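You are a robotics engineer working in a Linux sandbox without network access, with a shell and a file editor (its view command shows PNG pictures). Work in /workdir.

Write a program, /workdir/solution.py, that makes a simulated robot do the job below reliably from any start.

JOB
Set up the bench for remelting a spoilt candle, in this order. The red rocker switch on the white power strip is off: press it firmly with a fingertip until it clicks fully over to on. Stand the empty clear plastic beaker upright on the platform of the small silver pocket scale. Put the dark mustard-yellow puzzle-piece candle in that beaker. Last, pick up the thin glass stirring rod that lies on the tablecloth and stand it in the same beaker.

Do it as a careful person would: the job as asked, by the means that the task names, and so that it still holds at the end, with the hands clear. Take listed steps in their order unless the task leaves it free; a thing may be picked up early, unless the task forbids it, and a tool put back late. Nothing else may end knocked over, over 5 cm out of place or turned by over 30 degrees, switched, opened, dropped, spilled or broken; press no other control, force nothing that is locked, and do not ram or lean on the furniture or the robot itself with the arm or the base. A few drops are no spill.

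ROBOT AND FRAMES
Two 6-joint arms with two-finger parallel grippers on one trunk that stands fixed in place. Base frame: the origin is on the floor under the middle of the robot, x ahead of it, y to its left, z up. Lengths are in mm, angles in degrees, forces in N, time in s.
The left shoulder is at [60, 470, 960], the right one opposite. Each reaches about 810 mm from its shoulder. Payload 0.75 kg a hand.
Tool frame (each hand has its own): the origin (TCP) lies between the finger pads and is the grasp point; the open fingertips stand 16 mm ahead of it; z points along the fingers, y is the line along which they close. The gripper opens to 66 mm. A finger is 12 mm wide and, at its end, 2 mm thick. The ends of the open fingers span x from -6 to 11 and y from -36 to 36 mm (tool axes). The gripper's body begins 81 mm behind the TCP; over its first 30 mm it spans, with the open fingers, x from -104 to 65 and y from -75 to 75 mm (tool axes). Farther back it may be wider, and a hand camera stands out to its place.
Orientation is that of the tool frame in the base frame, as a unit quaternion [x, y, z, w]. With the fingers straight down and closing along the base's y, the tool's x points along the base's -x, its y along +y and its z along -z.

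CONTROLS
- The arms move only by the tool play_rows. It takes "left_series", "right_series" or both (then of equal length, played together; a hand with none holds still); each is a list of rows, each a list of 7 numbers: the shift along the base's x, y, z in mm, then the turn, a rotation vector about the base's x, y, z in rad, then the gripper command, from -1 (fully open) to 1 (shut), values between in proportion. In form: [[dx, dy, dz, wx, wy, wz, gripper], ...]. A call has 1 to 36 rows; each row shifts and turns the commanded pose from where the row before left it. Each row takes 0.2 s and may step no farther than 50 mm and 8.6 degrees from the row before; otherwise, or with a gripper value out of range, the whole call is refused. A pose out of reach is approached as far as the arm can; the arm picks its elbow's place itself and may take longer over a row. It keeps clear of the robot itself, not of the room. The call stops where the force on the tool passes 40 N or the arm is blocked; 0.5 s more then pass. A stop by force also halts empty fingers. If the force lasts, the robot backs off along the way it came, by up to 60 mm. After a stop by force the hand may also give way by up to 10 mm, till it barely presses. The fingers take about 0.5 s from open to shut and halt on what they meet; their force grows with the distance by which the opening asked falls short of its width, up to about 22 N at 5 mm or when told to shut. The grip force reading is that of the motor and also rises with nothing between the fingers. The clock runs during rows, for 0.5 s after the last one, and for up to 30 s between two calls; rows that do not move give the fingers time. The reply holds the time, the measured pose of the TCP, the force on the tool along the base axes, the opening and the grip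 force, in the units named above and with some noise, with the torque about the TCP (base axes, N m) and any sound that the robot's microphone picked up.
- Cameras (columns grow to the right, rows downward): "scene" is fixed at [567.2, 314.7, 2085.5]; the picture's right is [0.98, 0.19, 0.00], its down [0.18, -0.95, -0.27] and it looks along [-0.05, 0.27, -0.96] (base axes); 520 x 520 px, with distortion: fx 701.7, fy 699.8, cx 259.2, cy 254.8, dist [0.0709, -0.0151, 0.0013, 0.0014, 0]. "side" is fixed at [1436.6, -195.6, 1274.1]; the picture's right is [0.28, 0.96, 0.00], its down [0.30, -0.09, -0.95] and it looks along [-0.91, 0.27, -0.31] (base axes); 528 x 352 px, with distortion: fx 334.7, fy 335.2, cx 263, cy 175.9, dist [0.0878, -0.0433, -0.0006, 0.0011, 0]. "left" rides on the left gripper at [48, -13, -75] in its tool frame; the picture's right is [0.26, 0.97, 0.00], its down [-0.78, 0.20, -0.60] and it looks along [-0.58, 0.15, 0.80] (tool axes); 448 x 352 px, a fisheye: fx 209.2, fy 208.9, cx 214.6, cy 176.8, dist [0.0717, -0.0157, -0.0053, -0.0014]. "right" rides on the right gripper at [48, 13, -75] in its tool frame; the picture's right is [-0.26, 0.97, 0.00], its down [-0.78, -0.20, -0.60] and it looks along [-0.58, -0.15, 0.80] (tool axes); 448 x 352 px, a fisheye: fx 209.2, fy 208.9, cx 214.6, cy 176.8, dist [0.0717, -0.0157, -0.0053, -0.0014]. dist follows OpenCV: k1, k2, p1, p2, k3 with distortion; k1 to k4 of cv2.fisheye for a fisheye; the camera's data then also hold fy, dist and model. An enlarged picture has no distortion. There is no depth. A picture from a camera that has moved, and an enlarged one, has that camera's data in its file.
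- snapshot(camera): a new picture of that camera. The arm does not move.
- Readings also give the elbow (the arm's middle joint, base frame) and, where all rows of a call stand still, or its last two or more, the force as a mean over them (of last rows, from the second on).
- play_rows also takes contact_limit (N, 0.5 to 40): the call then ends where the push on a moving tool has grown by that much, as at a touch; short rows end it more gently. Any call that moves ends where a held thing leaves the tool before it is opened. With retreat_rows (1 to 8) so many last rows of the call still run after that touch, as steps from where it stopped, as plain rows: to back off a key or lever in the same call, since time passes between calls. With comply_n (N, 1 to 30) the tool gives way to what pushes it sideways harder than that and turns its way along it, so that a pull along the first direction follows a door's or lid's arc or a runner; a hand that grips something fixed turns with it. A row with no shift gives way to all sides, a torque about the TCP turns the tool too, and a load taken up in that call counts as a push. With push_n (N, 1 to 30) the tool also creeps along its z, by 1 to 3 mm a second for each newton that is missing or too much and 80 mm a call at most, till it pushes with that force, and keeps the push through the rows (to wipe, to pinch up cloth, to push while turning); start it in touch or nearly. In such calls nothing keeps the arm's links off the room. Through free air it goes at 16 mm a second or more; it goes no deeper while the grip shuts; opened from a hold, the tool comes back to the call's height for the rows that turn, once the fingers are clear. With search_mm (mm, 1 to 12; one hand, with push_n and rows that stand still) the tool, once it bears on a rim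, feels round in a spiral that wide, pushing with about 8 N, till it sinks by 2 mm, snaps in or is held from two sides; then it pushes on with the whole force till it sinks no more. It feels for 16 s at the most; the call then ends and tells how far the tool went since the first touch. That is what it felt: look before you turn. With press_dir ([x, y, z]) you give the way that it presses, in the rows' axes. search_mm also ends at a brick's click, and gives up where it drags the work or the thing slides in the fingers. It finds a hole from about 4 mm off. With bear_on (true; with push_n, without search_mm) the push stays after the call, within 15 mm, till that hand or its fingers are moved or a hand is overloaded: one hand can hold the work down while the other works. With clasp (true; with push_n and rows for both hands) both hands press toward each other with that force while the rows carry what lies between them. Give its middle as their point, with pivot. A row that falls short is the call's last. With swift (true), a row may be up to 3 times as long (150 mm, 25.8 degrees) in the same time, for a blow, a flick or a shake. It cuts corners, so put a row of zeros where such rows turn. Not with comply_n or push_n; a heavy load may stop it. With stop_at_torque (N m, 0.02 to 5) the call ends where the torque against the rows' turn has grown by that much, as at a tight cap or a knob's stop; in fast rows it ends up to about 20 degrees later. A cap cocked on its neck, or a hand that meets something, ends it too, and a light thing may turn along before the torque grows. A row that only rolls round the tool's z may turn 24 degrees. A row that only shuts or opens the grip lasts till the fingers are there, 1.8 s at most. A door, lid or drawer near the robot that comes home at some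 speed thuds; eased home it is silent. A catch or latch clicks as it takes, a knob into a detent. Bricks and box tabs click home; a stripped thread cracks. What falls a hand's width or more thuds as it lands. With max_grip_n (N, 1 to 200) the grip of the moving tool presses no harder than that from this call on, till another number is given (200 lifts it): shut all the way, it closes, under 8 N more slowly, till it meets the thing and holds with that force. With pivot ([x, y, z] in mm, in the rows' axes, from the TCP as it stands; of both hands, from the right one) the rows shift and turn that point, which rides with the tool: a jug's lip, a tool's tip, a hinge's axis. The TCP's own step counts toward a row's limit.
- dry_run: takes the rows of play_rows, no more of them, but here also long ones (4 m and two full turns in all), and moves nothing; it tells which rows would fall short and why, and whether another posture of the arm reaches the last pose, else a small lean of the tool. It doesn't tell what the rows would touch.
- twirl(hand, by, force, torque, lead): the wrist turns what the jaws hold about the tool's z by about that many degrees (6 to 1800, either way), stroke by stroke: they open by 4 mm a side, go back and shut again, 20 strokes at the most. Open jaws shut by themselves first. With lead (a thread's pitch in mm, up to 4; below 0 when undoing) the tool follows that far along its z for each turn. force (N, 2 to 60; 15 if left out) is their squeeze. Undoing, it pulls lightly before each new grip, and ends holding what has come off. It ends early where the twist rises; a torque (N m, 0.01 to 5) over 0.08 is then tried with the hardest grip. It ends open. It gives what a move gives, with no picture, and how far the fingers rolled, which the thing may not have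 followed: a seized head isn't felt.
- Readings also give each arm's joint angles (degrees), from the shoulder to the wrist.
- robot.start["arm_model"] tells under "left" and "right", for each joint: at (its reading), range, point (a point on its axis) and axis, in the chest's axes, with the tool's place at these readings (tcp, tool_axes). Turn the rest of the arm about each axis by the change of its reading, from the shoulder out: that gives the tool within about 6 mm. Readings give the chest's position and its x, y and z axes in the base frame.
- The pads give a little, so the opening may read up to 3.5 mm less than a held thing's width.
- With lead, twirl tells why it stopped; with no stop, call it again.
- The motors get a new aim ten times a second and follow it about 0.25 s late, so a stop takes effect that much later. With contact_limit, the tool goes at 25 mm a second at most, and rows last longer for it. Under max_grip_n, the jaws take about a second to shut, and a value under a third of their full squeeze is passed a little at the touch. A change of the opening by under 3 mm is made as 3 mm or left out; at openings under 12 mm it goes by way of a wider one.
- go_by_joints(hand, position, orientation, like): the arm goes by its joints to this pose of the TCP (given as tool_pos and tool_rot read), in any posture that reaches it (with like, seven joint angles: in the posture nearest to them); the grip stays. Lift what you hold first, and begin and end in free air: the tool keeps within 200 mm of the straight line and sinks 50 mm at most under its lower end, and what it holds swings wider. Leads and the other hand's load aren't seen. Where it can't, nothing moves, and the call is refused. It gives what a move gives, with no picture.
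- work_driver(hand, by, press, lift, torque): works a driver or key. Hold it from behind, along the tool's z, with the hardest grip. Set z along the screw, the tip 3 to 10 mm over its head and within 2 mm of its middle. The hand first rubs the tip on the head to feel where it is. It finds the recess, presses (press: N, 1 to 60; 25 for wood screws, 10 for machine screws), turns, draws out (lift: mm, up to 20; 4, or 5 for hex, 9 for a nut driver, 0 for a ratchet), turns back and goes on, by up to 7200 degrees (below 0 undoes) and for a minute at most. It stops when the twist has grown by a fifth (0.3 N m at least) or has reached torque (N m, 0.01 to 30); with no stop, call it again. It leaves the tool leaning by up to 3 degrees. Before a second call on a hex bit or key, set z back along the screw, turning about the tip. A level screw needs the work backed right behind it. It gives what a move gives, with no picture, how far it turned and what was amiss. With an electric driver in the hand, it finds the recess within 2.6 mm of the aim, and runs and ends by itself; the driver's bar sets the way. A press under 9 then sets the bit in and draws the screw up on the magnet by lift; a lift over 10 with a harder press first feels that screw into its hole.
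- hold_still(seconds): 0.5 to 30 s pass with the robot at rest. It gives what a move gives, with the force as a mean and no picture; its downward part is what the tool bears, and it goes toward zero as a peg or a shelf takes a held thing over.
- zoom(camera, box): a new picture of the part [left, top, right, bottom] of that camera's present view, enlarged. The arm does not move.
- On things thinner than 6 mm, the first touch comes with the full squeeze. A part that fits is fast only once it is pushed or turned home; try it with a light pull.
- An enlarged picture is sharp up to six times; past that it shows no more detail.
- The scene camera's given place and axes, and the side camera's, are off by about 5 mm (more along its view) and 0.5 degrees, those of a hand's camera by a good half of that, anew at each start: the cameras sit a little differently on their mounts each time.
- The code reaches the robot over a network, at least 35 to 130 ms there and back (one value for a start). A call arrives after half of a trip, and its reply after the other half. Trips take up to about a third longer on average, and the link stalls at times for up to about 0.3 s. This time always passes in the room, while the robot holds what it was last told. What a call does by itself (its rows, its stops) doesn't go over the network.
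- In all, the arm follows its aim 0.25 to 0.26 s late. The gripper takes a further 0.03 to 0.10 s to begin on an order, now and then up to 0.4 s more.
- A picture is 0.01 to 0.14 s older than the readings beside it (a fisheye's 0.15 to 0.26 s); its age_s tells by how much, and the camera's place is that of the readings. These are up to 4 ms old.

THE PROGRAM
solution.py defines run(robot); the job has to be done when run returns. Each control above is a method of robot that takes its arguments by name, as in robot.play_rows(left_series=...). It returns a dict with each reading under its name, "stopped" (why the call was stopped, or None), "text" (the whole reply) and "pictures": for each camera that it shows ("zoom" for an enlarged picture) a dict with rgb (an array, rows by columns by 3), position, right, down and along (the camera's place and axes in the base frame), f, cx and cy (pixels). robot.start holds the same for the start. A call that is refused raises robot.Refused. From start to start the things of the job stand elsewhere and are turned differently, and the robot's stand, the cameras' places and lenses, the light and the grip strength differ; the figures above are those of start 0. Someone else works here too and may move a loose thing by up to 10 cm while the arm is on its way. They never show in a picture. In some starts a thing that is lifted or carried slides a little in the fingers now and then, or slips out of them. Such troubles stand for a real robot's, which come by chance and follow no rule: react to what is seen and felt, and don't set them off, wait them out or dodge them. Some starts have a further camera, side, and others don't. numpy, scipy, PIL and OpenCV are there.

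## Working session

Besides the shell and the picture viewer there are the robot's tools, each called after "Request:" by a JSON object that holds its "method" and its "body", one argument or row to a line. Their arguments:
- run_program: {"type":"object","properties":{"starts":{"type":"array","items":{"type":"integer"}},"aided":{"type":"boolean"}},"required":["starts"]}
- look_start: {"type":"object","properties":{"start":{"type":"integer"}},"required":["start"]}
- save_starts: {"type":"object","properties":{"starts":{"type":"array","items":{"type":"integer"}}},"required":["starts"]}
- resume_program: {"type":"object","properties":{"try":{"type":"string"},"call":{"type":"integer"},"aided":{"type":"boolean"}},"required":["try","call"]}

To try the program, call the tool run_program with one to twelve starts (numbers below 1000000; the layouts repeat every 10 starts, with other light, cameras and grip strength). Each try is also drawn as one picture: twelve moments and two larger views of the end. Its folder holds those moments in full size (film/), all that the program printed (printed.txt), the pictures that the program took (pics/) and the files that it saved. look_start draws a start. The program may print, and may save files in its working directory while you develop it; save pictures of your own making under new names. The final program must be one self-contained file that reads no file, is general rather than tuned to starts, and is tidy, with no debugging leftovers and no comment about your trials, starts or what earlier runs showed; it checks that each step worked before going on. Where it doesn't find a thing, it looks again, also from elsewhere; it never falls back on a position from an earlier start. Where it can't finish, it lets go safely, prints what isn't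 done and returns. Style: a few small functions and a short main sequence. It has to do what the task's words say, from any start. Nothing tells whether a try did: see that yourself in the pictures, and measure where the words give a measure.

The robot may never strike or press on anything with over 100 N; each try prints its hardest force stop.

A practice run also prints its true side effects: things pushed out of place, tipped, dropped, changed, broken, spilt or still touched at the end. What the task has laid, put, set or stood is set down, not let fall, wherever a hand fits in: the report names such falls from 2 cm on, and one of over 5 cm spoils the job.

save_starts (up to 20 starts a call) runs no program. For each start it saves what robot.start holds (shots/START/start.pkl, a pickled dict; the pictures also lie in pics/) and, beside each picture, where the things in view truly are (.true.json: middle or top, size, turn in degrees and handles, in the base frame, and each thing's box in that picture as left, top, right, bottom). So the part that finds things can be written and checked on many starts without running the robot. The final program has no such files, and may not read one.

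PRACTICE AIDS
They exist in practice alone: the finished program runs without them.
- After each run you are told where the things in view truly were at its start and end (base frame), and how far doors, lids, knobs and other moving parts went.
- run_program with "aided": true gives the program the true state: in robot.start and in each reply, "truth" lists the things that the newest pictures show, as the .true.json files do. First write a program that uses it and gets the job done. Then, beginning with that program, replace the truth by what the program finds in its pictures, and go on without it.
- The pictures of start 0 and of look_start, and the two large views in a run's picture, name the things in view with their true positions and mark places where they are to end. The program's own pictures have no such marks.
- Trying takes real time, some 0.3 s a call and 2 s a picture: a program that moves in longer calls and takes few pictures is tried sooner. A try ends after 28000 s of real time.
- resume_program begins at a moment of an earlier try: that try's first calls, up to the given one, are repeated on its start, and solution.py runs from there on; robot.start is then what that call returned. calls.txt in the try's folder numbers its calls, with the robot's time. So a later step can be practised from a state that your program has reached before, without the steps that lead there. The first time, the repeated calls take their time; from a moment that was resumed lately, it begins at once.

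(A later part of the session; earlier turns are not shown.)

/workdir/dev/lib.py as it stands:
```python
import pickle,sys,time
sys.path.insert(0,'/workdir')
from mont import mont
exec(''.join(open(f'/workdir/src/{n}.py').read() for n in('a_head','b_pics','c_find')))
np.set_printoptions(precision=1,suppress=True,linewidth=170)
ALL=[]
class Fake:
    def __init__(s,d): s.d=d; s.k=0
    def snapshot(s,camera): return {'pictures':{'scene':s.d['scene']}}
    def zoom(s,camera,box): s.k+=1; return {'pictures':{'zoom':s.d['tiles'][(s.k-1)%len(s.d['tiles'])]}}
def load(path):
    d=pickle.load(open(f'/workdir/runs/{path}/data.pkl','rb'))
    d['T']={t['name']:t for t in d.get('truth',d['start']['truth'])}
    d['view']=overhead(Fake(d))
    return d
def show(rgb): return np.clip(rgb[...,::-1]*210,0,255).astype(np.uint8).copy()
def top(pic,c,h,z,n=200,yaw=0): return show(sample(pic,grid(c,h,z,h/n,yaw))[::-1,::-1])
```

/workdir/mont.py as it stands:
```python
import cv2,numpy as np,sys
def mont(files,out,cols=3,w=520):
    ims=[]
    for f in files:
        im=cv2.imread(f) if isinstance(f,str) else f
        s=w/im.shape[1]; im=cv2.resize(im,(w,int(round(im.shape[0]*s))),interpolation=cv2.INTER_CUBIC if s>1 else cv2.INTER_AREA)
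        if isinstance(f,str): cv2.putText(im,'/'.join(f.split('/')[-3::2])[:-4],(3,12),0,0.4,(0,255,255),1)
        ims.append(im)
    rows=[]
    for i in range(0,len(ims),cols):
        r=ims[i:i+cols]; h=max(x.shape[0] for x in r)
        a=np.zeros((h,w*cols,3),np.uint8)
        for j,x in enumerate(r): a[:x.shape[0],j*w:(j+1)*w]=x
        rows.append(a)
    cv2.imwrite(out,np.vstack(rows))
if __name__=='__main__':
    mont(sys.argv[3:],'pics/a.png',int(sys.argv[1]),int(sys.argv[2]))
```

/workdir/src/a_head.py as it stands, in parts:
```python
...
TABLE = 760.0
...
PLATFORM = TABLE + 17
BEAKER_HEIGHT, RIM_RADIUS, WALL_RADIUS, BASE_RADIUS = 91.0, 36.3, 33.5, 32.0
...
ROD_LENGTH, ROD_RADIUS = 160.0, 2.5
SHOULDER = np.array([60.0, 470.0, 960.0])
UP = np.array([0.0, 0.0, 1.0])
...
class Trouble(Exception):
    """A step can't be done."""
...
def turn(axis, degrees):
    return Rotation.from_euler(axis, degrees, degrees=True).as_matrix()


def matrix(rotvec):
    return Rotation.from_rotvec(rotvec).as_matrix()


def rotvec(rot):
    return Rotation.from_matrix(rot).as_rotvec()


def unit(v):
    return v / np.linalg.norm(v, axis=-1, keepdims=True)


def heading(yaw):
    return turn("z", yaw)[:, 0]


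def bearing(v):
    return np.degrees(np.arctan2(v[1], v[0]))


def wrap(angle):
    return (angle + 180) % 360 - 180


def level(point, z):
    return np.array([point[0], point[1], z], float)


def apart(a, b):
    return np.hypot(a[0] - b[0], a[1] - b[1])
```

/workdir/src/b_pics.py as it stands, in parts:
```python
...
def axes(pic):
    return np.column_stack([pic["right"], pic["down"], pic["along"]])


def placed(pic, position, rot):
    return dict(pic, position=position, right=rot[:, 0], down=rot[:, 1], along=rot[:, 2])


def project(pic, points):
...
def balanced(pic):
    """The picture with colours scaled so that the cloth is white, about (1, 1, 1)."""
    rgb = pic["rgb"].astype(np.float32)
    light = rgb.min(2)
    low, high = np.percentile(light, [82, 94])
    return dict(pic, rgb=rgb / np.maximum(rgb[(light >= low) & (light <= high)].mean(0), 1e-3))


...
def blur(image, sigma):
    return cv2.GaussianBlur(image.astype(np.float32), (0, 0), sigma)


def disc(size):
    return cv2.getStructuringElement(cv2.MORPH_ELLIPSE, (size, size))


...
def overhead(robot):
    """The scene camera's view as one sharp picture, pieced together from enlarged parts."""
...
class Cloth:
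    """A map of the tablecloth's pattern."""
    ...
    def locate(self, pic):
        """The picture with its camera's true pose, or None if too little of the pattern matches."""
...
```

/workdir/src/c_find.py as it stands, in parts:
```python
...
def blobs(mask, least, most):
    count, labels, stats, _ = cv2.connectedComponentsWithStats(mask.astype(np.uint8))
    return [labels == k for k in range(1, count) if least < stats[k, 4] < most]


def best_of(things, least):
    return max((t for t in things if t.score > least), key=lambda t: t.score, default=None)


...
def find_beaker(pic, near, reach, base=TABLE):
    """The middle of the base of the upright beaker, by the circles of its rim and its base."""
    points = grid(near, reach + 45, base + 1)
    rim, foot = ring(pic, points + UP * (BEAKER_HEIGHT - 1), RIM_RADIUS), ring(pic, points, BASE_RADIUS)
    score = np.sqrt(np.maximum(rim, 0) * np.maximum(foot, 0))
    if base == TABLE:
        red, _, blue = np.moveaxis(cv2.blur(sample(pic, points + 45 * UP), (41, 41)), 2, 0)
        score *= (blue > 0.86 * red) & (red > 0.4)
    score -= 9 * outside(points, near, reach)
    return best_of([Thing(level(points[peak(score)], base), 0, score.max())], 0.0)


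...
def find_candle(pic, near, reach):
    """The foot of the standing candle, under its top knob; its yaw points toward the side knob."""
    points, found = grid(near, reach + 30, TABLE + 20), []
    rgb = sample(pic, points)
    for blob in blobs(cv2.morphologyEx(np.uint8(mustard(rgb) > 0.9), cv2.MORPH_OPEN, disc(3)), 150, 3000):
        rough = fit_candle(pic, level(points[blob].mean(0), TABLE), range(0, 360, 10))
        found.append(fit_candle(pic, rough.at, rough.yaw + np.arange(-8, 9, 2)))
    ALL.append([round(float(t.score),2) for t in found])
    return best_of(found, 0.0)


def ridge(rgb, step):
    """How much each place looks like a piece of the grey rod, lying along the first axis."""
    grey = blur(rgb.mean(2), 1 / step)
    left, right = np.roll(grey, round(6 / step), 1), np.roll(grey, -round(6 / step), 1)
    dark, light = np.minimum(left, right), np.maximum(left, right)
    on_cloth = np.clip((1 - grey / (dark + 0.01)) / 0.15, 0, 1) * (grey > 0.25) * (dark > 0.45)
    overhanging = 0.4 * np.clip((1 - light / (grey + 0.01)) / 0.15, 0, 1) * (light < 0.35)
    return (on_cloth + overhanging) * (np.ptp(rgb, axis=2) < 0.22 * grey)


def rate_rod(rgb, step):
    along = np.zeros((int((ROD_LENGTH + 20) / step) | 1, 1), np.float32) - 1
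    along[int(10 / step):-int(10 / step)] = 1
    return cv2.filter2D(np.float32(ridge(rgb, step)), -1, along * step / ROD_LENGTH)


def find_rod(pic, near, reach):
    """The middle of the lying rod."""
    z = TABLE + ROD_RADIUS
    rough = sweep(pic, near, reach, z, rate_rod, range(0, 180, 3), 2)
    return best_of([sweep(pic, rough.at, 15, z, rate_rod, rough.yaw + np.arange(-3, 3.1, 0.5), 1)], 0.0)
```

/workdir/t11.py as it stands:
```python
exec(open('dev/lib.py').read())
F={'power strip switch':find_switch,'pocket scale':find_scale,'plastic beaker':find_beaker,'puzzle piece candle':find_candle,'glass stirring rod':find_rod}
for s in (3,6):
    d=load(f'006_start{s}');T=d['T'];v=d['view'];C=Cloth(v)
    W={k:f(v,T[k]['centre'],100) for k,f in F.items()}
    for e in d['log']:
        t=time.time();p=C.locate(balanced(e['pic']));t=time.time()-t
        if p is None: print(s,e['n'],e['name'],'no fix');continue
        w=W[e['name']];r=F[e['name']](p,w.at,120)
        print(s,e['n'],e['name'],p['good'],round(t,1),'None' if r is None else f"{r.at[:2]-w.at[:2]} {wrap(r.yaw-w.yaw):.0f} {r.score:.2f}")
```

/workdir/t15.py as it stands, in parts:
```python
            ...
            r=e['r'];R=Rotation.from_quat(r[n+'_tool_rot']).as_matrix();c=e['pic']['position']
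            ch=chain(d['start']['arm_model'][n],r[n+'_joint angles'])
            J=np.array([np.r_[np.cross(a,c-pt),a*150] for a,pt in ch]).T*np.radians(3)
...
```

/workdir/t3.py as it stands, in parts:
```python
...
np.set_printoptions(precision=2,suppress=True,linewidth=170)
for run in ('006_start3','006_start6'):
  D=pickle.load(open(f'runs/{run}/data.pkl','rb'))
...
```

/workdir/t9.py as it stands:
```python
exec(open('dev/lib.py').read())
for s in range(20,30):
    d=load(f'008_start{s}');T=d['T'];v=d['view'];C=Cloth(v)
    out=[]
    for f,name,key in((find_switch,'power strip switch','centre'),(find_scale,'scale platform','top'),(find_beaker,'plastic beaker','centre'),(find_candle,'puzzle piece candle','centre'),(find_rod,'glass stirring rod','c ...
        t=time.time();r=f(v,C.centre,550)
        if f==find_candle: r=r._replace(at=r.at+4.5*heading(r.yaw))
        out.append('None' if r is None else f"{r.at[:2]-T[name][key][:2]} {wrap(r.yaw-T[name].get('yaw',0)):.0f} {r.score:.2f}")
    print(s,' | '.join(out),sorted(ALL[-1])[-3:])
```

```bash
cd /workdir && python3 - <<'E'
p='src/c_find.py'; s=open(p).read()
a=s.index('def ridge')
s=s[:a]+'''def rate_rod(rgb, step):
    """Likeness to the grey rod, lying along the first axis with its middle at each place."""
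    grey = blur(rgb.mean(2), 1 / step)
    left, right = np.roll(grey, round(6 / step), 1), np.roll(grey, -round(6 / step), 1)
    dark, light = np.minimum(left, right), np.maximum(left, right)
    plain = (grey > 0.2) & (np.ptp(rgb, axis=2) < 0.22 * grey)
    on_cloth = np.clip((1 - grey / (dark + 0.01)) / 0.07 * plain - 1, -1, 1)
    overhanging = np.clip((1 - light / (grey + 0.01)) / 0.4 * plain, 0, 0.4) * (light < 0.35)
    along = np.full((int((ROD_LENGTH + 20) / step) | 1, 1), -0.5, np.float32)
    along[int(10 / step):-int(10 / step)] = 1
    return cv2.filter2D(np.float32(np.where(dark > 0.42, on_cloth, overhanging)), -1, along * step / ROD_LENGTH)


'''+s[s.index('def find_rod'):]
s=s.replace('''    ALL.append([round(float(t.score),2) for t in found])
    return best_of(found, 0.0)''','''    return best_of(found, 0.68)''')
s=s.replace("score.max())], 0.0)","score.max())], 0.37)").replace("0.5), 1)], 0.0)","0.5), 1)], 0.4)")
open(p,'w').write(s)
E
sed -i 's/,sorted(ALL\[-1\])\[-3:\]//' t9.py; python3 t9.py | cut -d'|' -f3,5; python3 t11.py | grep -E "rod|beaker"
cat > src/d_arm.py <<'E'
# ---------------------------------------------------------------- the arms

DOWN = np.diag([-1.0, 1.0, -1.0])
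UPPER_ARM, FOREARM, HAND = 306.0, 300.0, 215.7
LEVER = 150.0
TRAVEL = TABLE + 185
OPEN = 66.0

Pose = namedtuple("Pose", "tip rot")


def pointing(yaw, tilt=0.0, lean=0.0):
    """Fingers down and closing across the heading yaw, then tilted toward it and leant sideways."""
    return turn("ZYX", [yaw, -tilt, lean]) @ DOWN


def hand_points(width):
    """Points on the outside of the fingers and the hand, in tool axes from the fingertips."""
    fingers = [(x * (5.3 + 0.33 * d), y * (width / 2 + 1.5 + 0.46 * min(d, 60)), -d)
               for d in (15, 30, 45, 60, 80) for x in (-1, 0, 1) for y in (-1, 1)]
    body = [(x, y, -100) for x in (-105, -50, 0, 65) for y in (-60, -30, 0, 30, 60)]
    return np.array(fingers + body)


def tip_corners(rgb, expected, inward):
    """The pixels of the two fingertips' near inner corners, from where they are expected."""
    grey = blur(rgb.mean(2), 0.7)
    dark = cv2.morphologyEx(np.uint8(grey < 0.33), cv2.MORPH_OPEN, disc(3))
    corners = []
    for spot, way in zip(expected, unit(inward)):
        near = cv2.circle(np.zeros_like(dark), (int(spot[0]), int(spot[1])), 50, 1, -1)
        finger = max(blobs(dark * near, 0, np.inf), key=np.sum, default=near)
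        pixels = np.argwhere(finger)[:, ::-1]
        corners.append(pixels[pixels @ way > (pixels @ way).max() - 0.7].mean(0) + way)
    return np.array(corners)


class Arm:
    """One arm. Its tip and rot are the fingertips' true pose, as far as its camera has told."""

    def __init__(self, robot, side):
        self.robot, self.side = robot, side
        self.shoulder = SHOULDER * [1, 1 if side == "left" else -1, 1]
        self.tip_offset, self.measured = np.array([2.0, 0.0, 16.0]), False
        self.fixes, self.joint_errors, self.rest = [], np.zeros(6), np.zeros(6)
        self.opening = OPEN
        self.read(robot.start)
        self.aim = self.reading

    def read(self, reply):
        self.reply = reply
        self.width, self.force = reply[f"{self.side}_grip_width"], np.array(reply[f"{self.side}_contact_force"])
        tool = Rotation.from_quat(reply[f"{self.side}_tool_rot"]).as_matrix()
        self.reading = Pose(np.array(reply[f"{self.side}_tool_pos"], float), tool)
        tip = self.reading.tip + tool @ self.tip_offset
        self.slopes = self.jacobian(reply[f"{self.side}_joint angles"], tip)
        self.error = self.slopes @ self.joint_errors + self.rest
        self.tip, self.rot = tip + self.error[:3], matrix(self.error[3:] / LEVER) @ tool

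    def jacobian(self, angles, point):
        """How the point shifts and the tool turns for three degrees of each joint."""
        model = self.robot.start["arm_model"][self.side]
        rot, shift, columns = np.eye(3), np.array(self.robot.start["chest position"]), []
        for axis, pivot, at, angle in zip(np.array(model["axis"]), np.array(model["point"]), model["at"], angles):
            if axis.any():
                columns.append(np.r_[np.cross(rot @ axis, point - rot @ pivot - shift), LEVER * rot @ axis])
                step = matrix(axis * np.radians(angle - at))
                rot, shift = rot @ step, shift + rot @ (pivot - step @ pivot)
        return np.transpose(columns) * np.radians(3)

    def strain(self, pose, obstacles=(), width=30.0):
        """How awkward a pose is: about 0 if easy, over 100 if out of reach or too near an obstacle."""
        wrist = pose.tip - HAND * pose.rot[:, 2] - self.shoulder
        span = np.linalg.norm(wrist)
        bend = np.arccos(np.clip((span ** 2 - UPPER_ARM ** 2 - FOREARM ** 2) / (2 * UPPER_ARM * FOREARM), -1, 1))
        slope = np.arccos(wrist[2] / span) + np.arctan2(UPPER_ARM * np.sin(bend), FOREARM + UPPER_ARM * np.cos(bend))
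        hand = turn("ZY", [bearing(wrist), np.degrees(slope) - 90]).T @ pose.rot
        flex = np.degrees(np.arccos(np.clip(hand[0, 2], -1, 1)))
        twist, roll = abs(bearing([-hand[2, 2], hand[1, 2]])), abs(bearing([-hand[0, 0], hand[0, 1]]))
        points = pose.tip + hand_points(width) @ pose.rot.T
        gaps = [np.maximum(points[:, 0] - STAND_FRONT, points[:, 2] - STAND_TOP).min(), points[30:, 2].min() - TABLE]
        gaps += [np.maximum(np.hypot(*(points - top).T[:2]) - radius, points[:, 2] - top[2]).min()
                 for top, radius in obstacles]
        excess = [(span - 550) / 36, (32 - flex) / 20, (flex - 108) / 14, (twist - 110) / 50, (roll - 140) / 28,
                  (25 - min(gaps)) / 22]
        return 100 * (np.maximum(excess, 0) ** 3).sum() + roll / 90

    def play(self, aims, rests=0, **options):
        """Commands the TCP through the poses. Gives the reason if the arm was stopped."""
        grip, rows = 1 - 2 * self.opening / OPEN, []
        for aim in aims:
            rows.append([*map(float, aim.tip - self.aim.tip), *map(float, rotvec(aim.rot @ self.aim.rot.T)), grip])
            self.aim = aim
        rows += [[0.0] * 6 + [grip]] * rests
        for first in range(0, len(rows), 36):
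            self.read(self.robot.play_rows(**{f"{self.side}_series": rows[first:first + 36]}, **options))
            if self.reply["stopped"]:
                self.aim = self.reading
                break
        return self.reply["stopped"]

    def angles(self, pose):
        """Yaw, tilt and lean of a pose, with the yaw on the side that the wrist can turn through."""
        yaw, tilt, lean = Rotation.from_matrix(pose.rot @ DOWN).as_euler("ZYX", degrees=True)
        outward = bearing(pose.tip - HAND * pose.rot[:, 2] - self.shoulder)
        return np.array([outward + wrap(yaw - outward), -tilt, lean])

    def go(self, *poses, step=35.0):
        """Takes the fingertips through the poses in straight lines, to within the arm's sag."""
        aims, last = [], Pose(self.aim.tip + self.aim.rot @ self.tip_offset, self.aim.rot)
        for pose in poses:
            goal = Pose(pose.tip - self.error[:3], matrix(-self.error[3:] / LEVER) @ pose.rot)
            a, b = self.angles(last), self.angles(goal)
            count = int(max(np.linalg.norm(goal.tip - last.tip) / step, abs(b - a).sum() * 5 / step)) + 1
            for k in np.arange(1, count + 1) / count:
                rot = pointing(*(a + k * (b - a)))
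                aims.append(Pose(last.tip + k * (goal.tip - last.tip) - rot @ self.tip_offset, rot))
            last = goal
        if self.play(aims, rests=1):
            raise Trouble(f"the {self.side} arm was stopped: {self.reply['stopped']}")

    def travel(self, pose, height=TRAVEL, step=35.0):
        """Up, across and down to the pose."""
        height = max(height, pose.tip[2] + 20)
        self.go(Pose(level(self.tip, max(height, self.tip[2])), self.rot), Pose(level(pose.tip, height), pose.rot),
                pose, step=step)

    def nudge(self, shift, spin=np.zeros(3), step=12.0, **options):
        """Shifts and turns the command from where it is, so that the arm's sag stays as it is."""
        count = int(max(np.linalg.norm(shift) / step, np.linalg.norm(spin) / 0.06)) + 1
        aims = [Pose(self.aim.tip + k * np.asarray(shift), matrix(k * spin) @ self.aim.rot)
                for k in np.arange(1, count + 1) / count]
        return self.play(aims, rests=1, **options)

    def settle(self, pose, within=1.0, below=2.0, above=1.5, tries=5):
        """Works the fingertips to the pose against sag and friction. Gives what is still missing."""
        for _ in range(tries):
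            miss, spin = pose.tip - self.tip, rotvec(pose.rot @ self.rot.T)
            level_enough = -above < miss[2] < below
            if level_enough and np.hypot(*miss[:2]) < within and np.linalg.norm(spin) < 0.04:
                break
            spin *= np.linalg.norm(spin) > 0.025
            if self.nudge(miss * [1, 1, not level_enough] - np.cross(spin, self.rot @ self.tip_offset), spin):
                raise Trouble(f"the {self.side} arm was stopped: {self.reply['stopped']}")
        return pose.tip - self.tip

    def grip(self, opening, **options):
        self.opening = opening
        self.play([], rests=3, **options)

    def park(self):
        self.opening = OPEN
        self.travel(Pose(np.array([240.0, 0.96 * self.shoulder[1], 1095.0]), DOWN))

    def corrected(self, pic):
        spin = matrix(self.error[3:] / LEVER)
        return placed(balanced(pic), self.tip + spin @ (pic["position"] - self.tip + self.error[:3]), spin @ axes(pic))

    def look(self, cloth):
        """A picture of the hand's camera, which also tells anew where the hand truly is."""
        reply = self.robot.snapshot(camera=self.side)
        self.read(reply)
        raw = reply["pictures"][self.side]
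        seen = cloth.locate(self.corrected(raw))
        self.sure = seen is not None
        if self.sure:
            spin, tip = axes(seen) @ axes(raw).T, self.tip - self.error[:3]
            error = np.r_[seen["position"] + spin @ (tip - raw["position"]) - tip, LEVER * rotvec(spin)]
            self.fixes.append(np.c_[self.slopes, 10 * np.eye(6)[:, :3], error] * ([[0.3]] * 3 + [[1]] * 3))
            table = np.vstack(self.fixes + [np.eye(9, 10)])
            self.joint_errors = np.linalg.lstsq(table[:, :9], table[:, 9], rcond=None)[0][:6]
            self.rest = error - self.slopes @ self.joint_errors
            self.read(reply)
        return self.corrected(raw)

    def closer(self, pic, point, half):
        """An enlargement of the picture just taken, round the point."""
        height, width = pic["rgb"].shape[:2]
        size = int(np.clip(pic["f"] * half / np.linalg.norm(point - pic["position"]), 35, 130))
        x, y = np.clip(project(pic, point), size, [width - size, height - size]).astype(int).tolist()
        return self.corrected(self.robot.zoom(camera=self.side, box=[x - size, y - size, x + size, y + size])["pictures"]["zoom"])

    def measure_fingers(self):
        """Finds the open fingertips in the hand's camera, against a light background."""
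        pic = balanced(self.robot.zoom(camera=self.side, box=[120, 50, 330, 260])["pictures"]["zoom"])
        corners = np.array([[5.25, side * (self.width / 2 + 0.75), 0] for side in (-1, 1)])

        def pixels(points):
            return project(pic, self.reading.tip + points @ self.reading.rot.T)

        expected = pixels(corners + self.tip_offset)
        behind = pixels(corners * [1, 1.12, 1] + self.tip_offset - [6, 0, 6])
        seen = tip_corners(pic["rgb"], expected, expected - behind)
        fit = least_squares(lambda offset: (pixels(corners + offset) - seen).ravel(), self.tip_offset)
        log("fingers", self.side, fit.x, abs(fit.fun).max())
        if abs(fit.fun).max() < 3 and np.linalg.norm(fit.x - self.tip_offset) < 10:
            self.tip_offset, self.measured = fit.x, True
            self.read(self.reply)


E
sed -i 's/^SHOULDER = /STAND_FRONT, STAND_TOP = 185.0, 885.0\nSHOULDER = /' src/a_head.py
cat > t16.py <<'E'
exec(open('dev/lib.py').read()); exec(open('src/d_arm.py').read())
d=load('006_start3')
class R: start=d['start']
import re
src=open('src/d_arm.py').read().replace("        points = pose.tip + hand_points","        print(round(span),round(flex),round(twist),round(roll),end=' ')\n        points = pose.tip + hand_points");exec(src)
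for e in d['log'][::4]+d['log'][3::4]:
    a=Arm(R,e['n']);a.read(e['r']);print(round(a.strain(Pose(a.tip,a.rot)),1),e['r'][e['n']+'_joint angles'])
E
python3 t16.py
```

```text
 [  8.6 -13.3] 144 0.51 | [19.4 -3.5] 91 0.79
 [-2.6 -3.2] 34 0.60 | [-3.6 -0.2] 90 0.92
 [2.2 1.9] -112 0.58 | [3.2 3. ] 91 0.91
 [  2.1 -15.1] 159 0.57 | [  1.1 -13.1] 90 0.91
 [-10.4   3.9] 129 0.65 | [-10.4   6.8] 90 0.91
 [3.6 4.7] 18 0.64 | [5.6 5.7] 90 0.91
 [  1.8 -14. ] 148 0.57 | [  2.8 -14. ] 90 0.91
 [-0.5  0.3] -41 0.57 | [0.5 4.3] 90 0.92
 [-5.6  2.5] 80 0.61 | [-6.6  2.5] 90 0.92
 [ 11.8 -11.3] 170 0.59 | [ 12.8 -10.3] 90 0.92
3 left glass stirring rod 22 0.2 [-4. -1.] 1 0.85
3 left glass stirring rod 17 0.2 [-26.   -0.1] 0 0.69
3 left glass stirring rod 19 0.2 [-1. -1.] 0 0.81
3 left glass stirring rod 18 0.2 [ 0. -1.] 1 0.73
3 right plastic beaker 22 0.3 [0. 1.] 0 0.47
3 right plastic beaker 19 0.3 [0. 1.] 0 0.49
3 right plastic beaker 18 0.3 [0. 1.] 0 0.52
3 right plastic beaker 18 0.3 [ 1. -1.] 0 0.49
3 right glass stirring rod 18 0.2 [-5. -1.] 1 0.77
3 right glass stirring rod 13 0.2 [-29.    0.1] 0 0.69
3 right glass stirring rod 11 0.2 [-30.  -1.] 0 0.70
3 right glass stirring rod 22 0.2 [0. 0.] 0 0.77
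6 left plastic beaker 29 0.2 [0. 1.] 0 0.46
6 left plastic beaker 25 0.2 [ 1. -1.] 0 0.52
6 left plastic beaker 18 0.3 [-1.  1.] 0 0.49
6 left plastic beaker 22 0.2 [ 1. -1.] 0 0.46
6 left glass stirring rod no fix
6 left glass stirring rod no fix
6 left glass stirring rod 6 0.2 [-3. -1.] 1 0.58
6 left glass stirring rod no fix
6 right plastic beaker 24 0.2 [ 37. -21.] 0 0.55
6 right plastic beaker 22 0.2 [ 37. -20.] 0 0.45
6 right plastic beaker 15 0.2 [ 37. -21.] 0 0.55
6 right plastic beaker 18 0.3 [ 37. -22.] 0 0.45
6 right glass stirring rod 10 0.2 None
6 right glass stirring rod 9 0.2 None
6 right glass stirring rod 7 0.2 None
6 right glass stirring rod 15 0.2 [1. 0.] 0 0.59
527 79 1 0 0.0 [24.0, 31.0, 0.0, 69.7, 0.8, 79.6, 0.0]
591 80 1 0 147.5 [46.8, 50.9, 0.0, 34.7, 0.9, 81.6, -0.5]
583 91 1 6 78.7 [60.7, 49.1, 0.0, 41.1, 0.9, 92.0, -5.6]
580 91 1 0 59.2 [41.6, 45.8, 0.0, 43.5, 0.8, 91.1, -0.2]
587 69 1 1 110.5 [48.9, 50.3, 0.0, 38.1, 0.9, 70.2, -0.8]
518 77 1 1 0.0 [36.2, 30.6, 0.0, 73.2, 1.2, 77.8, -0.6]
549 83 1 6 0.1 [58.3, 36.2, 0.0, 60.3, 0.9, 83.9, -6.0]
523 76 1 61 0.7 [23.9, 33.3, 0.0, 71.4, 1.0, 76.6, -60.5]
589 78 1 60 123.4 [46.8, 52.4, 0.0, 37.7, 1.2, 78.4, -60.1]
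581 89 1 65 61.6 [60.8, 48.7, 0.0, 44.0, 1.2, 89.2, -65.2]
572 84 0 60 24.6 [41.8, 46.9, 0.0, 48.9, 0.0, 84.8, 59.3]
580 63 0 60 56.4 [49.2, 51.3, 0.0, 44.2, -0.2, 63.5, 59.5]
508 73 0 60 0.7 [36.4, 30.6, 0.0, 77.0, -0.2, 72.7, 59.6]
540 77 0 54 0.6 [58.8, 37.8, 0.0, 64.8, 0.1, 77.7, 53.8]
```

```bash
cd /workdir && cat > src/e_job.py <<'E'
# ---------------------------------------------------------------- the bench

class Bench:
    """The robot's arms, the map of the cloth and where the things were last seen."""

    def __init__(self, robot):
        self.robot = robot
        self.arms = [Arm(robot, "left"), Arm(robot, "right")]
        self.survey()
        self.cloth = Cloth(self.view)
        self.scale = self.beaker = self.candle = None

    def survey(self):
        """Clears the view and looks at the table from above."""
        for arm in self.arms:
            arm.park()
        self.view = overhead(self.robot)

    def find(self, finder, name):
        """Looks for a thing in the view from above, then afresh, then with the hands' cameras."""
        thing = finder(self.view, self.cloth.centre, 550)
        if thing is None:
            self.survey()
            thing = finder(self.view, self.cloth.centre, 550)
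        for arm, swing in product(self.arms, (30, 0, 55, -35)):
            if thing is None:
                yaw = -swing * np.sign(arm.shoulder[1])
                arm.travel(Pose(level(arm.shoulder + 470 * heading(yaw), TRAVEL + 40), pointing(yaw)))
                thing = finder(arm.look(self.cloth), arm.tip, 300)
                arm.park()
        if thing is None:
            raise Trouble(f"the {name} is not to be seen")
        log("found", name, thing)
        return thing

    def ready(self, arm):
        """Parks the other arm, and measures this one's fingers over the cloth if that is still to do."""
        for other in self.arms:
            if other is not arm and apart(other.tip, other.shoulder) > 230:
                other.park()
        leaves = self.cloth.points[tuple(self.cloth.spots.T)]
        for k in range(4):
            if arm.measured and arm.fixes:
                return
            crowd = [(np.linalg.norm(leaves - leaf, axis=1) < 130).sum() - apart(leaf, arm.shoulder) / 25 for leaf in leaves]
            way = leaves[np.argsort(crowd)[-1 - k]] - arm.shoulder
            spot = arm.shoulder + min(np.hypot(*way[:2]) - 60, 480) * heading(bearing(way))
            arm.opening = OPEN
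            arm.travel(Pose(level(spot, TRAVEL), pointing(bearing(way), -10)))
            arm.measure_fingers()
            arm.look(self.cloth)
        raise Trouble(f"the {arm.side} camera doesn't make out the fingers and the cloth")

    def sight(self, arm, finder, thing, half, **options):
        """Finds a thing again with the hand's camera: in an enlargement, else up to 13 cm away."""
        pic = arm.look(self.cloth)
        seen = finder(arm.closer(pic, thing.at + options.pop("rise", 0) * UP, half), thing.at, 25, **options)
        seen = seen or finder(pic, thing.at, 130, **options)
        log("sight", finder.__name__, seen, "was", thing.at, "sure", arm.sure)
        return seen


def cheapest(options):
    """The option (cost, ...) that costs least."""
    return min(options, key=lambda option: option[0])


# ---------------------------------------------------------------- the switch

def switch_pose(switch, side, tilt):
    """The fingertips' lower corner on one end of the rocker, the hand leaning away from the sockets."""
    spot = switch.at + 8 * side * heading(switch.yaw - 90) + 5 * heading(switch.yaw)
    return Pose(spot + (1.5 + 5.3 * np.sin(np.radians(tilt))) * UP, pointing(switch.yaw, tilt))


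def press_switch(bench):
    switch = bench.find(find_switch, "switch")
    _, arm, tilt = cheapest((arm.strain(switch_pose(switch, 1, tilt)) + abs(tilt - 15) / 3, arm, tilt)
                            for arm in bench.arms for tilt in range(10, 45, 5))
    bench.ready(arm)
    arm.opening = 0
    goal = switch_pose(switch, 1, tilt)
    arm.travel(Pose(goal.tip + 45 * UP, goal.rot), TRAVEL + 20)
    for height in (20, 12):
        switch = bench.sight(arm, find_switch, switch, 70) or switch
        goal = switch_pose(switch, 1, tilt)
        arm.settle(Pose(goal.tip + height * UP, goal.rot))
    arm.nudge(-12 * UP)
    for _ in range(10):
        arm.nudge(-5 * UP)
        log(arm.reply["text"])
        if "click" in arm.reply["text"]:
            break
    arm.nudge(-4 * UP)
    arm.go(Pose(goal.tip + 50 * UP, goal.rot))
    bench.sight(arm, find_switch, switch, 70)
    arm.go(Pose(level(goal.tip, TRAVEL + 20), goal.rot))


# ---------------------------------------------------------------- the beaker

def wall_pinch(base, yaw, tilt, side):
    """One finger inside and one outside the wall of a beaker whose base is there."""
    depth = 17 - abs(tilt) / 8
    along = 1.15 * depth * np.tan(np.radians(tilt))
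    tip = base + (BEAKER_HEIGHT - depth) * UP + turn("z", yaw) @ [along, side * WALL_RADIUS, 0]
    return Pose(tip, pointing(yaw, tilt))


def plan_beaker(arms, start, goal):
    """The arm, tilt and wall, and the yaws at both ends, that suit this move of the beaker best."""
    options = []
    for arm, tilt, side in product(arms, range(0, 46, 5), (-1, 1)):
        ends = [cheapest((arm.strain(wall_pinch(base, yaw, tilt, side)), yaw)
                         for yaw in bearing(base - arm.shoulder) + np.arange(-40, 41, 10)) for base in (start, goal)]
        options.append((ends[0][0] + ends[1][0] + (tilt / 9) ** 2, arm, tilt, side, ends[0][1], ends[1][1]))
    return cheapest(options)


def raised(pose, height):
    return Pose(pose.tip + height * UP, pose.rot)


def move_beaker(bench):
    scale, beaker = bench.find(find_scale, "scale"), bench.find(find_beaker, "beaker")
    cost, arm, tilt, side, yaw, last_yaw = plan = plan_beaker(bench.arms, beaker.at, scale.at)
    log("plan", cost, arm.side, tilt, side, yaw, last_yaw)
    bench.ready(arm)
    arm.opening = 28
    arm.travel(raised(wall_pinch(beaker.at, yaw, tilt, side), 55))
    beaker = bench.sight(arm, find_beaker, beaker, 90, rise=60)
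    grasp = wall_pinch(beaker.at, yaw, tilt, side)
    arm.settle(raised(grasp, 32), 1.5, 6, 6)
    arm.settle(grasp)
    bench.sight(arm, find_beaker, beaker, 90, rise=60)
    arm.grip(0)
    arm.look(bench.cloth)
    held = Pose(arm.tip, arm.rot)
    arm.go(raised(grasp, 55), step=15)
    arm.look(bench.cloth)
    goal = wall_pinch(scale.at, last_yaw, tilt, side)
    arm.go(raised(goal, 35), step=20)
    scale = bench.sight(arm, find_scale, scale, 110) or scale
    goal = raised(wall_pinch(scale.at, last_yaw, tilt, side), held.tip[2] - grasp.tip[2])
    arm.settle(raised(goal, 14), 1.5, 6, 6)
    arm.settle(goal, 2, 3, 0.5, 2)
    arm.look(bench.cloth)
    arm.grip(24)
    arm.go(raised(goal, 70), step=15)
    bench.beaker = bench.sight(arm, find_beaker, scale, 90, rise=60, base=PLATFORM)
    bench.scale = scale


def run(robot):
    bench = Bench(robot)
    press_switch(bench)
    move_beaker(bench)
    bench.survey()
E
cat > dev/wrap.py <<'E'


# ---- dev wrapper
import pickle, traceback
np.set_printoptions(precision=1, suppress=True, linewidth=200, legacy="1.25")
_L = open("log.txt", "w")
_REC = []
def log(*a):
    print(*[round(float(x), 2) if isinstance(x, (float, np.floating)) else x for x in a], file=_L, flush=True)
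class _Proxy:
    def __init__(s, robot):
        s._r = robot; s.start = robot.start; s.Refused = robot.Refused
    def __getattr__(s, name):
        def call(**k):
            r = getattr(s._r, name)(**k)
            _REC.append((name, k, r))
            return r
        return call
_play = Arm.play
def _lplay(s, aims, rests=0, **o):
    r = _play(s, aims, rests, **o)
    t = s.reply["text"]
    snd = [l for l in t.splitlines() if "sound" in l.lower() or "heard" in l.lower()]
    log(f"  #{len(_REC)} t={s.reply['time']:.0f} {s.side[0]} n={len(aims)} tip", s.tip, "lag", s.reading.tip - s.aim.tip, "ang", s.angles(Pose(s.tip, s.rot)), "F", s.force, "w", s.width, r or "", *snd)
    return r
Arm.play = _lplay
_look = Arm.look
def _llook(s, cloth):
    before = s.tip.copy(), s.rot.copy()
    p = _look(s, cloth)
    _REC.append(("look", dict(tip=s.tip, rot=s.rot, side=s.side, error=s.error), {k: v for k, v in p.items() if k != "rgb"}))
    log(f"  look #{len(_REC)} sure={s.sure} jump", s.tip - before[0], np.degrees(rotvec(s.rot @ before[1].T)), "tip", s.tip, "q", s.reply[s.side + "_joint angles"])
    return p
Arm.look = _llook
_run = run
def run(robot):
    try:
        _run(_Proxy(robot))
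    except Exception:
        log(traceback.format_exc()); print(traceback.format_exc()[-600:])
    finally:
        pickle.dump(dict(start=robot.start, rec=_REC), open("rec.pkl", "wb"))
E
cat > build.sh <<'E'
#!/bin/bash
cd /workdir; cat src/a_head.py src/b_pics.py src/c_find.py src/d_arm.py src/e_job.py dev/wrap.py > solution.py; python3 -m py_compile solution.py
E
chmod +x build.sh; ./build.sh
```

```text
(no output)
```

Request:
{"method": "run_program", "body": {
  "starts": [1,6],
  "aided": true
}}

```text
start 1: the program ran to its end; ended at 12 s after 15 calls; force stops 0; side effects: none; picture: runs/009_start1/film.png
truly, at the start (base frame, mm): power strip switch middle [519.0, 263.0, 790.0], turned to -12.0 degrees (shut -12.0, open 12.0); plastic beaker middle [398.0, -105.0, 805.0], turned -34.0 degrees; scale platform top [504.0, 20.0, 777.0], turned -90.0 degrees; puzzle piece candle middle [312.0, -108.0, 782.0], turned 60.0 degrees; glass stirring rod middle [275.0, -20.0, 762.0], turned -90.0 degrees; wax beaker top [398.0, -105.0, 764.0], turned -34.0 degrees; tare key middle [440.0, 6.0, 775.0], slid to -0.0 (shut 0.0, open 2.0); scale power key middle [440.0, 34.0, 775.0], slid to -0.0 (shut 0.0, open 2.0); pocket scale middle [480.0, 20.0, 768.0], turned -90.0 degrees; paper tissue middle [573.0, -187.0, 762.0], its own corners [[595.0, -142.0, 760.0], [591.0, -141.0, 761.0], [590.0, -141.0, 761.0], [594.0, -143.0, 762.0]], 29% lying open; paper tissue middle [574.0, -202.0, 765.0], its own corners [[588.0, -154.0, 762.0], [584.0, -153.0, 762.0], [584.0, -154.0, 763.0], [588.0, -155.0, 764.0]], 28% lying open; paper tissue middle [581.0, -213.0, 767.0], its own corners [[585.0, -164.0, 766.0], [581.0, -164.0, 766.0],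 [581.0, -164.0, 767.0], [585.0, -164.0, 767.0]], 29% lying open; hot plate cord middle [538.0, 207.0, 749.0]; power strip middle [563.0, 263.0, 774.0], turned -90.0 degrees; hot plate plug middle [600.0, 263.0, 790.0], turned -90.0 degrees; wood slice coaster middle [664.0, -51.0, 765.0], turned -50.0 degrees
truly, at the end (base frame, mm): power strip switch middle [519.0, 263.0, 790.0], turned to -12.0 degrees (shut -12.0, open 12.0); plastic beaker middle [398.0, -105.0, 805.0], turned -34.0 degrees; scale platform top [504.0, 20.0, 777.0], turned -90.0 degrees; puzzle piece candle middle [312.0, -108.0, 782.0], turned 60.0 degrees; glass stirring rod middle [275.0, -20.0, 762.0], turned -90.0 degrees; wax beaker top [398.0, -105.0, 764.0], turned -34.0 degrees; power strip middle [563.0, 263.0, 774.0], turned -90.0 degrees; empty tealight tin middle [649.0, 378.0, 870.0], turned -107.0 degrees
truly, parts that move: power strip switch turns from -12 (shut) to 12 (open) degrees: -12 at the start, -12 to -12 on the way, -12 at the end; tare key slides from 0 (shut) to 2 (open) mm: -0 at the start, -0 to -0 on the way, -0 at the end; scale power key slides from 0 (shut) to 2 (open) mm: -0 at the start, -0 to -0 on the way, -0 at the end
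(bench)
    ~~~~~~~~~~~~^^^^^^^
  File "solution.py", line 649, in press_switch
    bench.ready(arm)
    ~~~~~~~~~~~^^^^^
  File "solution.py", line 620, in ready
    arm.look(self.cloth)
    ~~~~~~~~^^^^^^^^^^^^
  File "solution.py", line 757, in _llook
    p = _look(s, cloth)
  File "solution.py", line 531, in look
    self.read(reply)
    ~~~~~~~~~^^^^^^^
  File "solution.py", line 421, in read
    self.width, self.force = reply[f"{self.side}_grip_width"], np.array(reply[f"{self.side}_contact_force"])
                             ~~~~~^^^^^^^^^^^^^^^^^^^^^^^^^^^
KeyError: 'left_grip_width'

start 6: the program ran to its end; ended at 11 s after 16 calls; force stops 0; side effects: none; picture: runs/009_start6/film.png
truly, at the start (base frame, mm): power strip switch middle [569.0, 413.0, 790.0], turned to -12.0 degrees (shut -12.0, open 12.0); plastic beaker middle [429.0, 30.0, 805.0], turned -148.0 degrees; scale platform top [554.0, 170.0, 777.0], turned -90.0 degrees; puzzle piece candle middle [407.0, -51.0, 782.0], turned -165.0 degrees; glass stirring rod middle [325.0, 130.0, 762.0], turned -90.0 degrees; wax beaker top [429.0, 30.0, 764.0], turned -148.0 degrees; scale power key middle [490.0, 184.0, 775.0], slid to -0.0 (shut 0.0, open 2.0); tare key middle [490.0, 156.0, 775.0], slid to -0.0 (shut 0.0, open 2.0); pocket scale middle [530.0, 170.0, 768.0], turned -90.0 degrees; hot plate cord middle [588.0, 357.0, 749.0]; power strip middle [613.0, 413.0, 774.0], turned -90.0 degrees; hot plate plug middle [650.0, 413.0, 790.0], turned -90.0 degrees; paper tissue middle [623.0, -37.0, 762.0], its own corners [[645.0, 8.0, 760.0], [641.0, 9.0, 761.0], [640.0, 9.0, 761.0], [644.0, 7.0, 762.0]], 29% lying open; paper tissue middle [624.0, -52.0, 765.0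], its own corners [[638.0, -4.0, 762.0], [634.0, -4.0, 762.0], [634.0, -4.0, 763.0], [638.0, -5.0, 764.0]], 28% lying open; paper tissue middle [631.0, -64.0, 767.0], its own corners [[635.0, -14.0, 766.0], [631.0, -14.0, 766.0], [631.0, -14.0, 767.0], [635.0, -15.0, 767.0]], 29% lying open
truly, at the end (base frame, mm): power strip switch middle [569.0, 413.0, 790.0], turned to -12.0 degrees (shut -12.0, open 12.0); plastic beaker middle [429.0, 30.0, 805.0], turned -148.0 degrees; scale platform top [554.0, 170.0, 777.0], turned -90.0 degrees; puzzle piece candle middle [407.0, -51.0, 782.0], turned -165.0 degrees; glass stirring rod middle [325.0, 130.0, 762.0], turned -90.0 degrees; wax beaker top [429.0, 30.0, 764.0], turned -148.0 degrees; hot plate plug middle [650.0, 413.0, 790.0], turned -90.0 degrees; power strip middle [613.0, 413.0, 774.0], turned -90.0 degrees; hot plate cord middle [588.0, 357.0, 749.0]; scale power key middle [490.0, 184.0, 775.0], slid to -0.0 (shut 0.0, open 2.0); empty tealight tin middle [713.0, 452.0, 847.0], turned -74.0 degrees; pocket scale middle [530.0, 170.0, 768.0], turned -90.0 degrees; empty tealight tin middle [725.0, 456.0, 868.0], turned -93.0 degrees; empty tealight tin middle [703.0, 472.0, 840.0], turned -91.0 degrees; tare key middle [490.0, 156.0, 775.0], slid to -0.0 (shut 0.0, open 2.0); empty tealight tin middle [700.0, 496.0, 855.0], turned -90.0 degrees
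truly, parts that move: power strip switch turns from -12 (shut) to 12 (open) degrees: -12 at the start, -12 to -12 on the way, -12 at the end; scale power key slides from 0 (shut) to 2 (open) mm: -0 at the start, -0 to -0 on the way, -0 at the end; tare key slides from 0 (shut) to 2 (open) mm: -0 at the start, -0 to -0 on the way, -0 at the end
(bench)
    ~~~~~~~~~~~~^^^^^^^
  File "solution.py", line 649, in press_switch
    bench.ready(arm)
    ~~~~~~~~~~~^^^^^
  File "solution.py", line 620, in ready
    arm.look(self.cloth)
    ~~~~~~~~^^^^^^^^^^^^
  File "solution.py", line 757, in _llook
    p = _look(s, cloth)
  File "solution.py", line 531, in look
    self.read(reply)
    ~~~~~~~~~^^^^^^^
  File "solution.py", line 421, in read
    self.width, self.force = reply[f"{self.side}_grip_width"], np.array(reply[f"{self.side}_contact_force"])
                             ~~~~~^^^^^^^^^^^^^^^^^^^^^^^^^^^
KeyError: 'left_grip_width'
```

```bash
cd /workdir && python3 - <<'E'
p='src/d_arm.py'; s=open(p).read()
s=s.replace('''        reply = self.robot.snapshot(camera=self.side)
        self.read(reply)
        raw = reply["pictures"][self.side]
''','''        raw = self.robot.snapshot(camera=self.side)["pictures"][self.side]
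''').replace('''joint_errors
            self.read(reply)''','''joint_errors
            self.read(self.reply)''')
open(p,'w').write(s)
E
./build.sh
```

```text
(no output)
```

Request:
{"method": "run_program", "body": {
  "starts": [1],
  "aided": true
}}

```text
start 1: the program ran to its end; ended at 70 s after 54 calls; force stops 1, the hardest at 48 N; side effects: none; picture: runs/010_start1/film.png
truly, at the start (base frame, mm): power strip switch middle [519.0, 263.0, 790.0], turned to -12.0 degrees (shut -12.0, open 12.0); plastic beaker middle [398.0, -105.0, 805.0], turned -34.0 degrees; scale platform top [504.0, 20.0, 777.0], turned -90.0 degrees; puzzle piece candle middle [312.0, -108.0, 782.0], turned 60.0 degrees; glass stirring rod middle [275.0, -20.0, 762.0], turned -90.0 degrees; wax beaker top [398.0, -105.0, 764.0], turned -34.0 degrees; tare key middle [440.0, 6.0, 775.0], slid to -0.0 (shut 0.0, open 2.0); scale power key middle [440.0, 34.0, 775.0], slid to -0.0 (shut 0.0, open 2.0); pocket scale middle [480.0, 20.0, 768.0], turned -90.0 degrees; paper tissue middle [573.0, -187.0, 762.0], its own corners [[595.0, -142.0, 760.0], [591.0, -141.0, 761.0], [590.0, -141.0, 761.0], [594.0, -143.0, 762.0]], 29% lying open; paper tissue middle [574.0, -202.0, 765.0], its own corners [[588.0, -154.0, 762.0], [584.0, -153.0, 762.0], [584.0, -154.0, 763.0], [588.0, -155.0, 764.0]], 28% lying open; paper tissue middle [581.0, -213.0, 767.0], its own corners [[585.0, -164.0, 766.0], [581.0, -164.0, 766.0], [581.0, -164.0, 767.0], [585.0, -164.0, 767.0]], 29% lying open; hot plate cord middle [538.0, 207.0, 749.0]; power strip middle [563.0, 263.0, 774.0], turned -90.0 degrees; hot plate plug middle [600.0, 263.0, 790.0], turned -90.0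 degrees; wood slice coaster middle [664.0, -51.0, 765.0], turned -50.0 degrees
truly, at the end (base frame, mm): power strip switch middle [524.0, 261.0, 790.0], turned to -12.0 degrees (shut -12.0, open 12.0); plastic beaker middle [398.0, -105.0, 805.0], turned -34.0 degrees; scale platform top [504.0, 20.0, 777.0], turned -90.0 degrees; puzzle piece candle middle [312.0, -108.0, 782.0], turned 60.0 degrees; glass stirring rod middle [275.0, -20.0, 762.0], turned -90.0 degrees; wax beaker top [398.0, -105.0, 764.0], turned -34.0 degrees; empty tealight tin middle [675.0, 306.0, 868.0], turned -93.0 degrees; empty tealight tin middle [663.0, 302.0, 847.0], turned -74.0 degrees; hot plate plug middle [604.0, 261.0, 790.0], turned -89.0 degrees; empty tealight tin middle [653.0, 322.0, 840.0], turned -91.0 degrees; empty tealight tin middle [650.0, 346.0, 855.0], turned -90.0 degrees; empty tealight tin middle [649.0, 378.0, 870.0], turned -107.0 degrees; power strip middle [568.0, 261.0, 774.0], turned -89.0 degrees; empty tealight tin middle [701.0, 295.0, 872.0], turned -80.0 degrees; empty tealight tin middle [655.0, 368.0, 840.0], turned -80.0 degrees; empty tealight tin middle [686.0, 352.0, 860.0], turned 172.0 degrees
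truly, parts that move: power strip switch turns from -12 (shut) to 12 (open) degrees: -12 at the start, -12 to -12 on the way, -12 at the end; tare key slides from 0 (shut) to 2 (open) mm: -0 at the start, -0 to -0 on the way, -0 at the end; scale power key slides from 0 (shut) to 2 (open) mm: -0 at the start, -0 to -0 on the way, -0 at the end
Traceback (most recent call last):
  File "solution.py", line 763, in run
    _run(_Proxy(robot))
    ~~~~^^^^^^^^^^^^^^^
  File "solution.py", line 724, in run
    move_beaker(bench)
    ~~~~~~~~~~~^^^^^^^
  File "solution.py", line 699, in move_beaker
    grasp = wall_pinch(beaker.at, yaw, tilt, side)
                       ^^^^^^^^^
AttributeError: 'NoneType' object has no attribute 'at'
```

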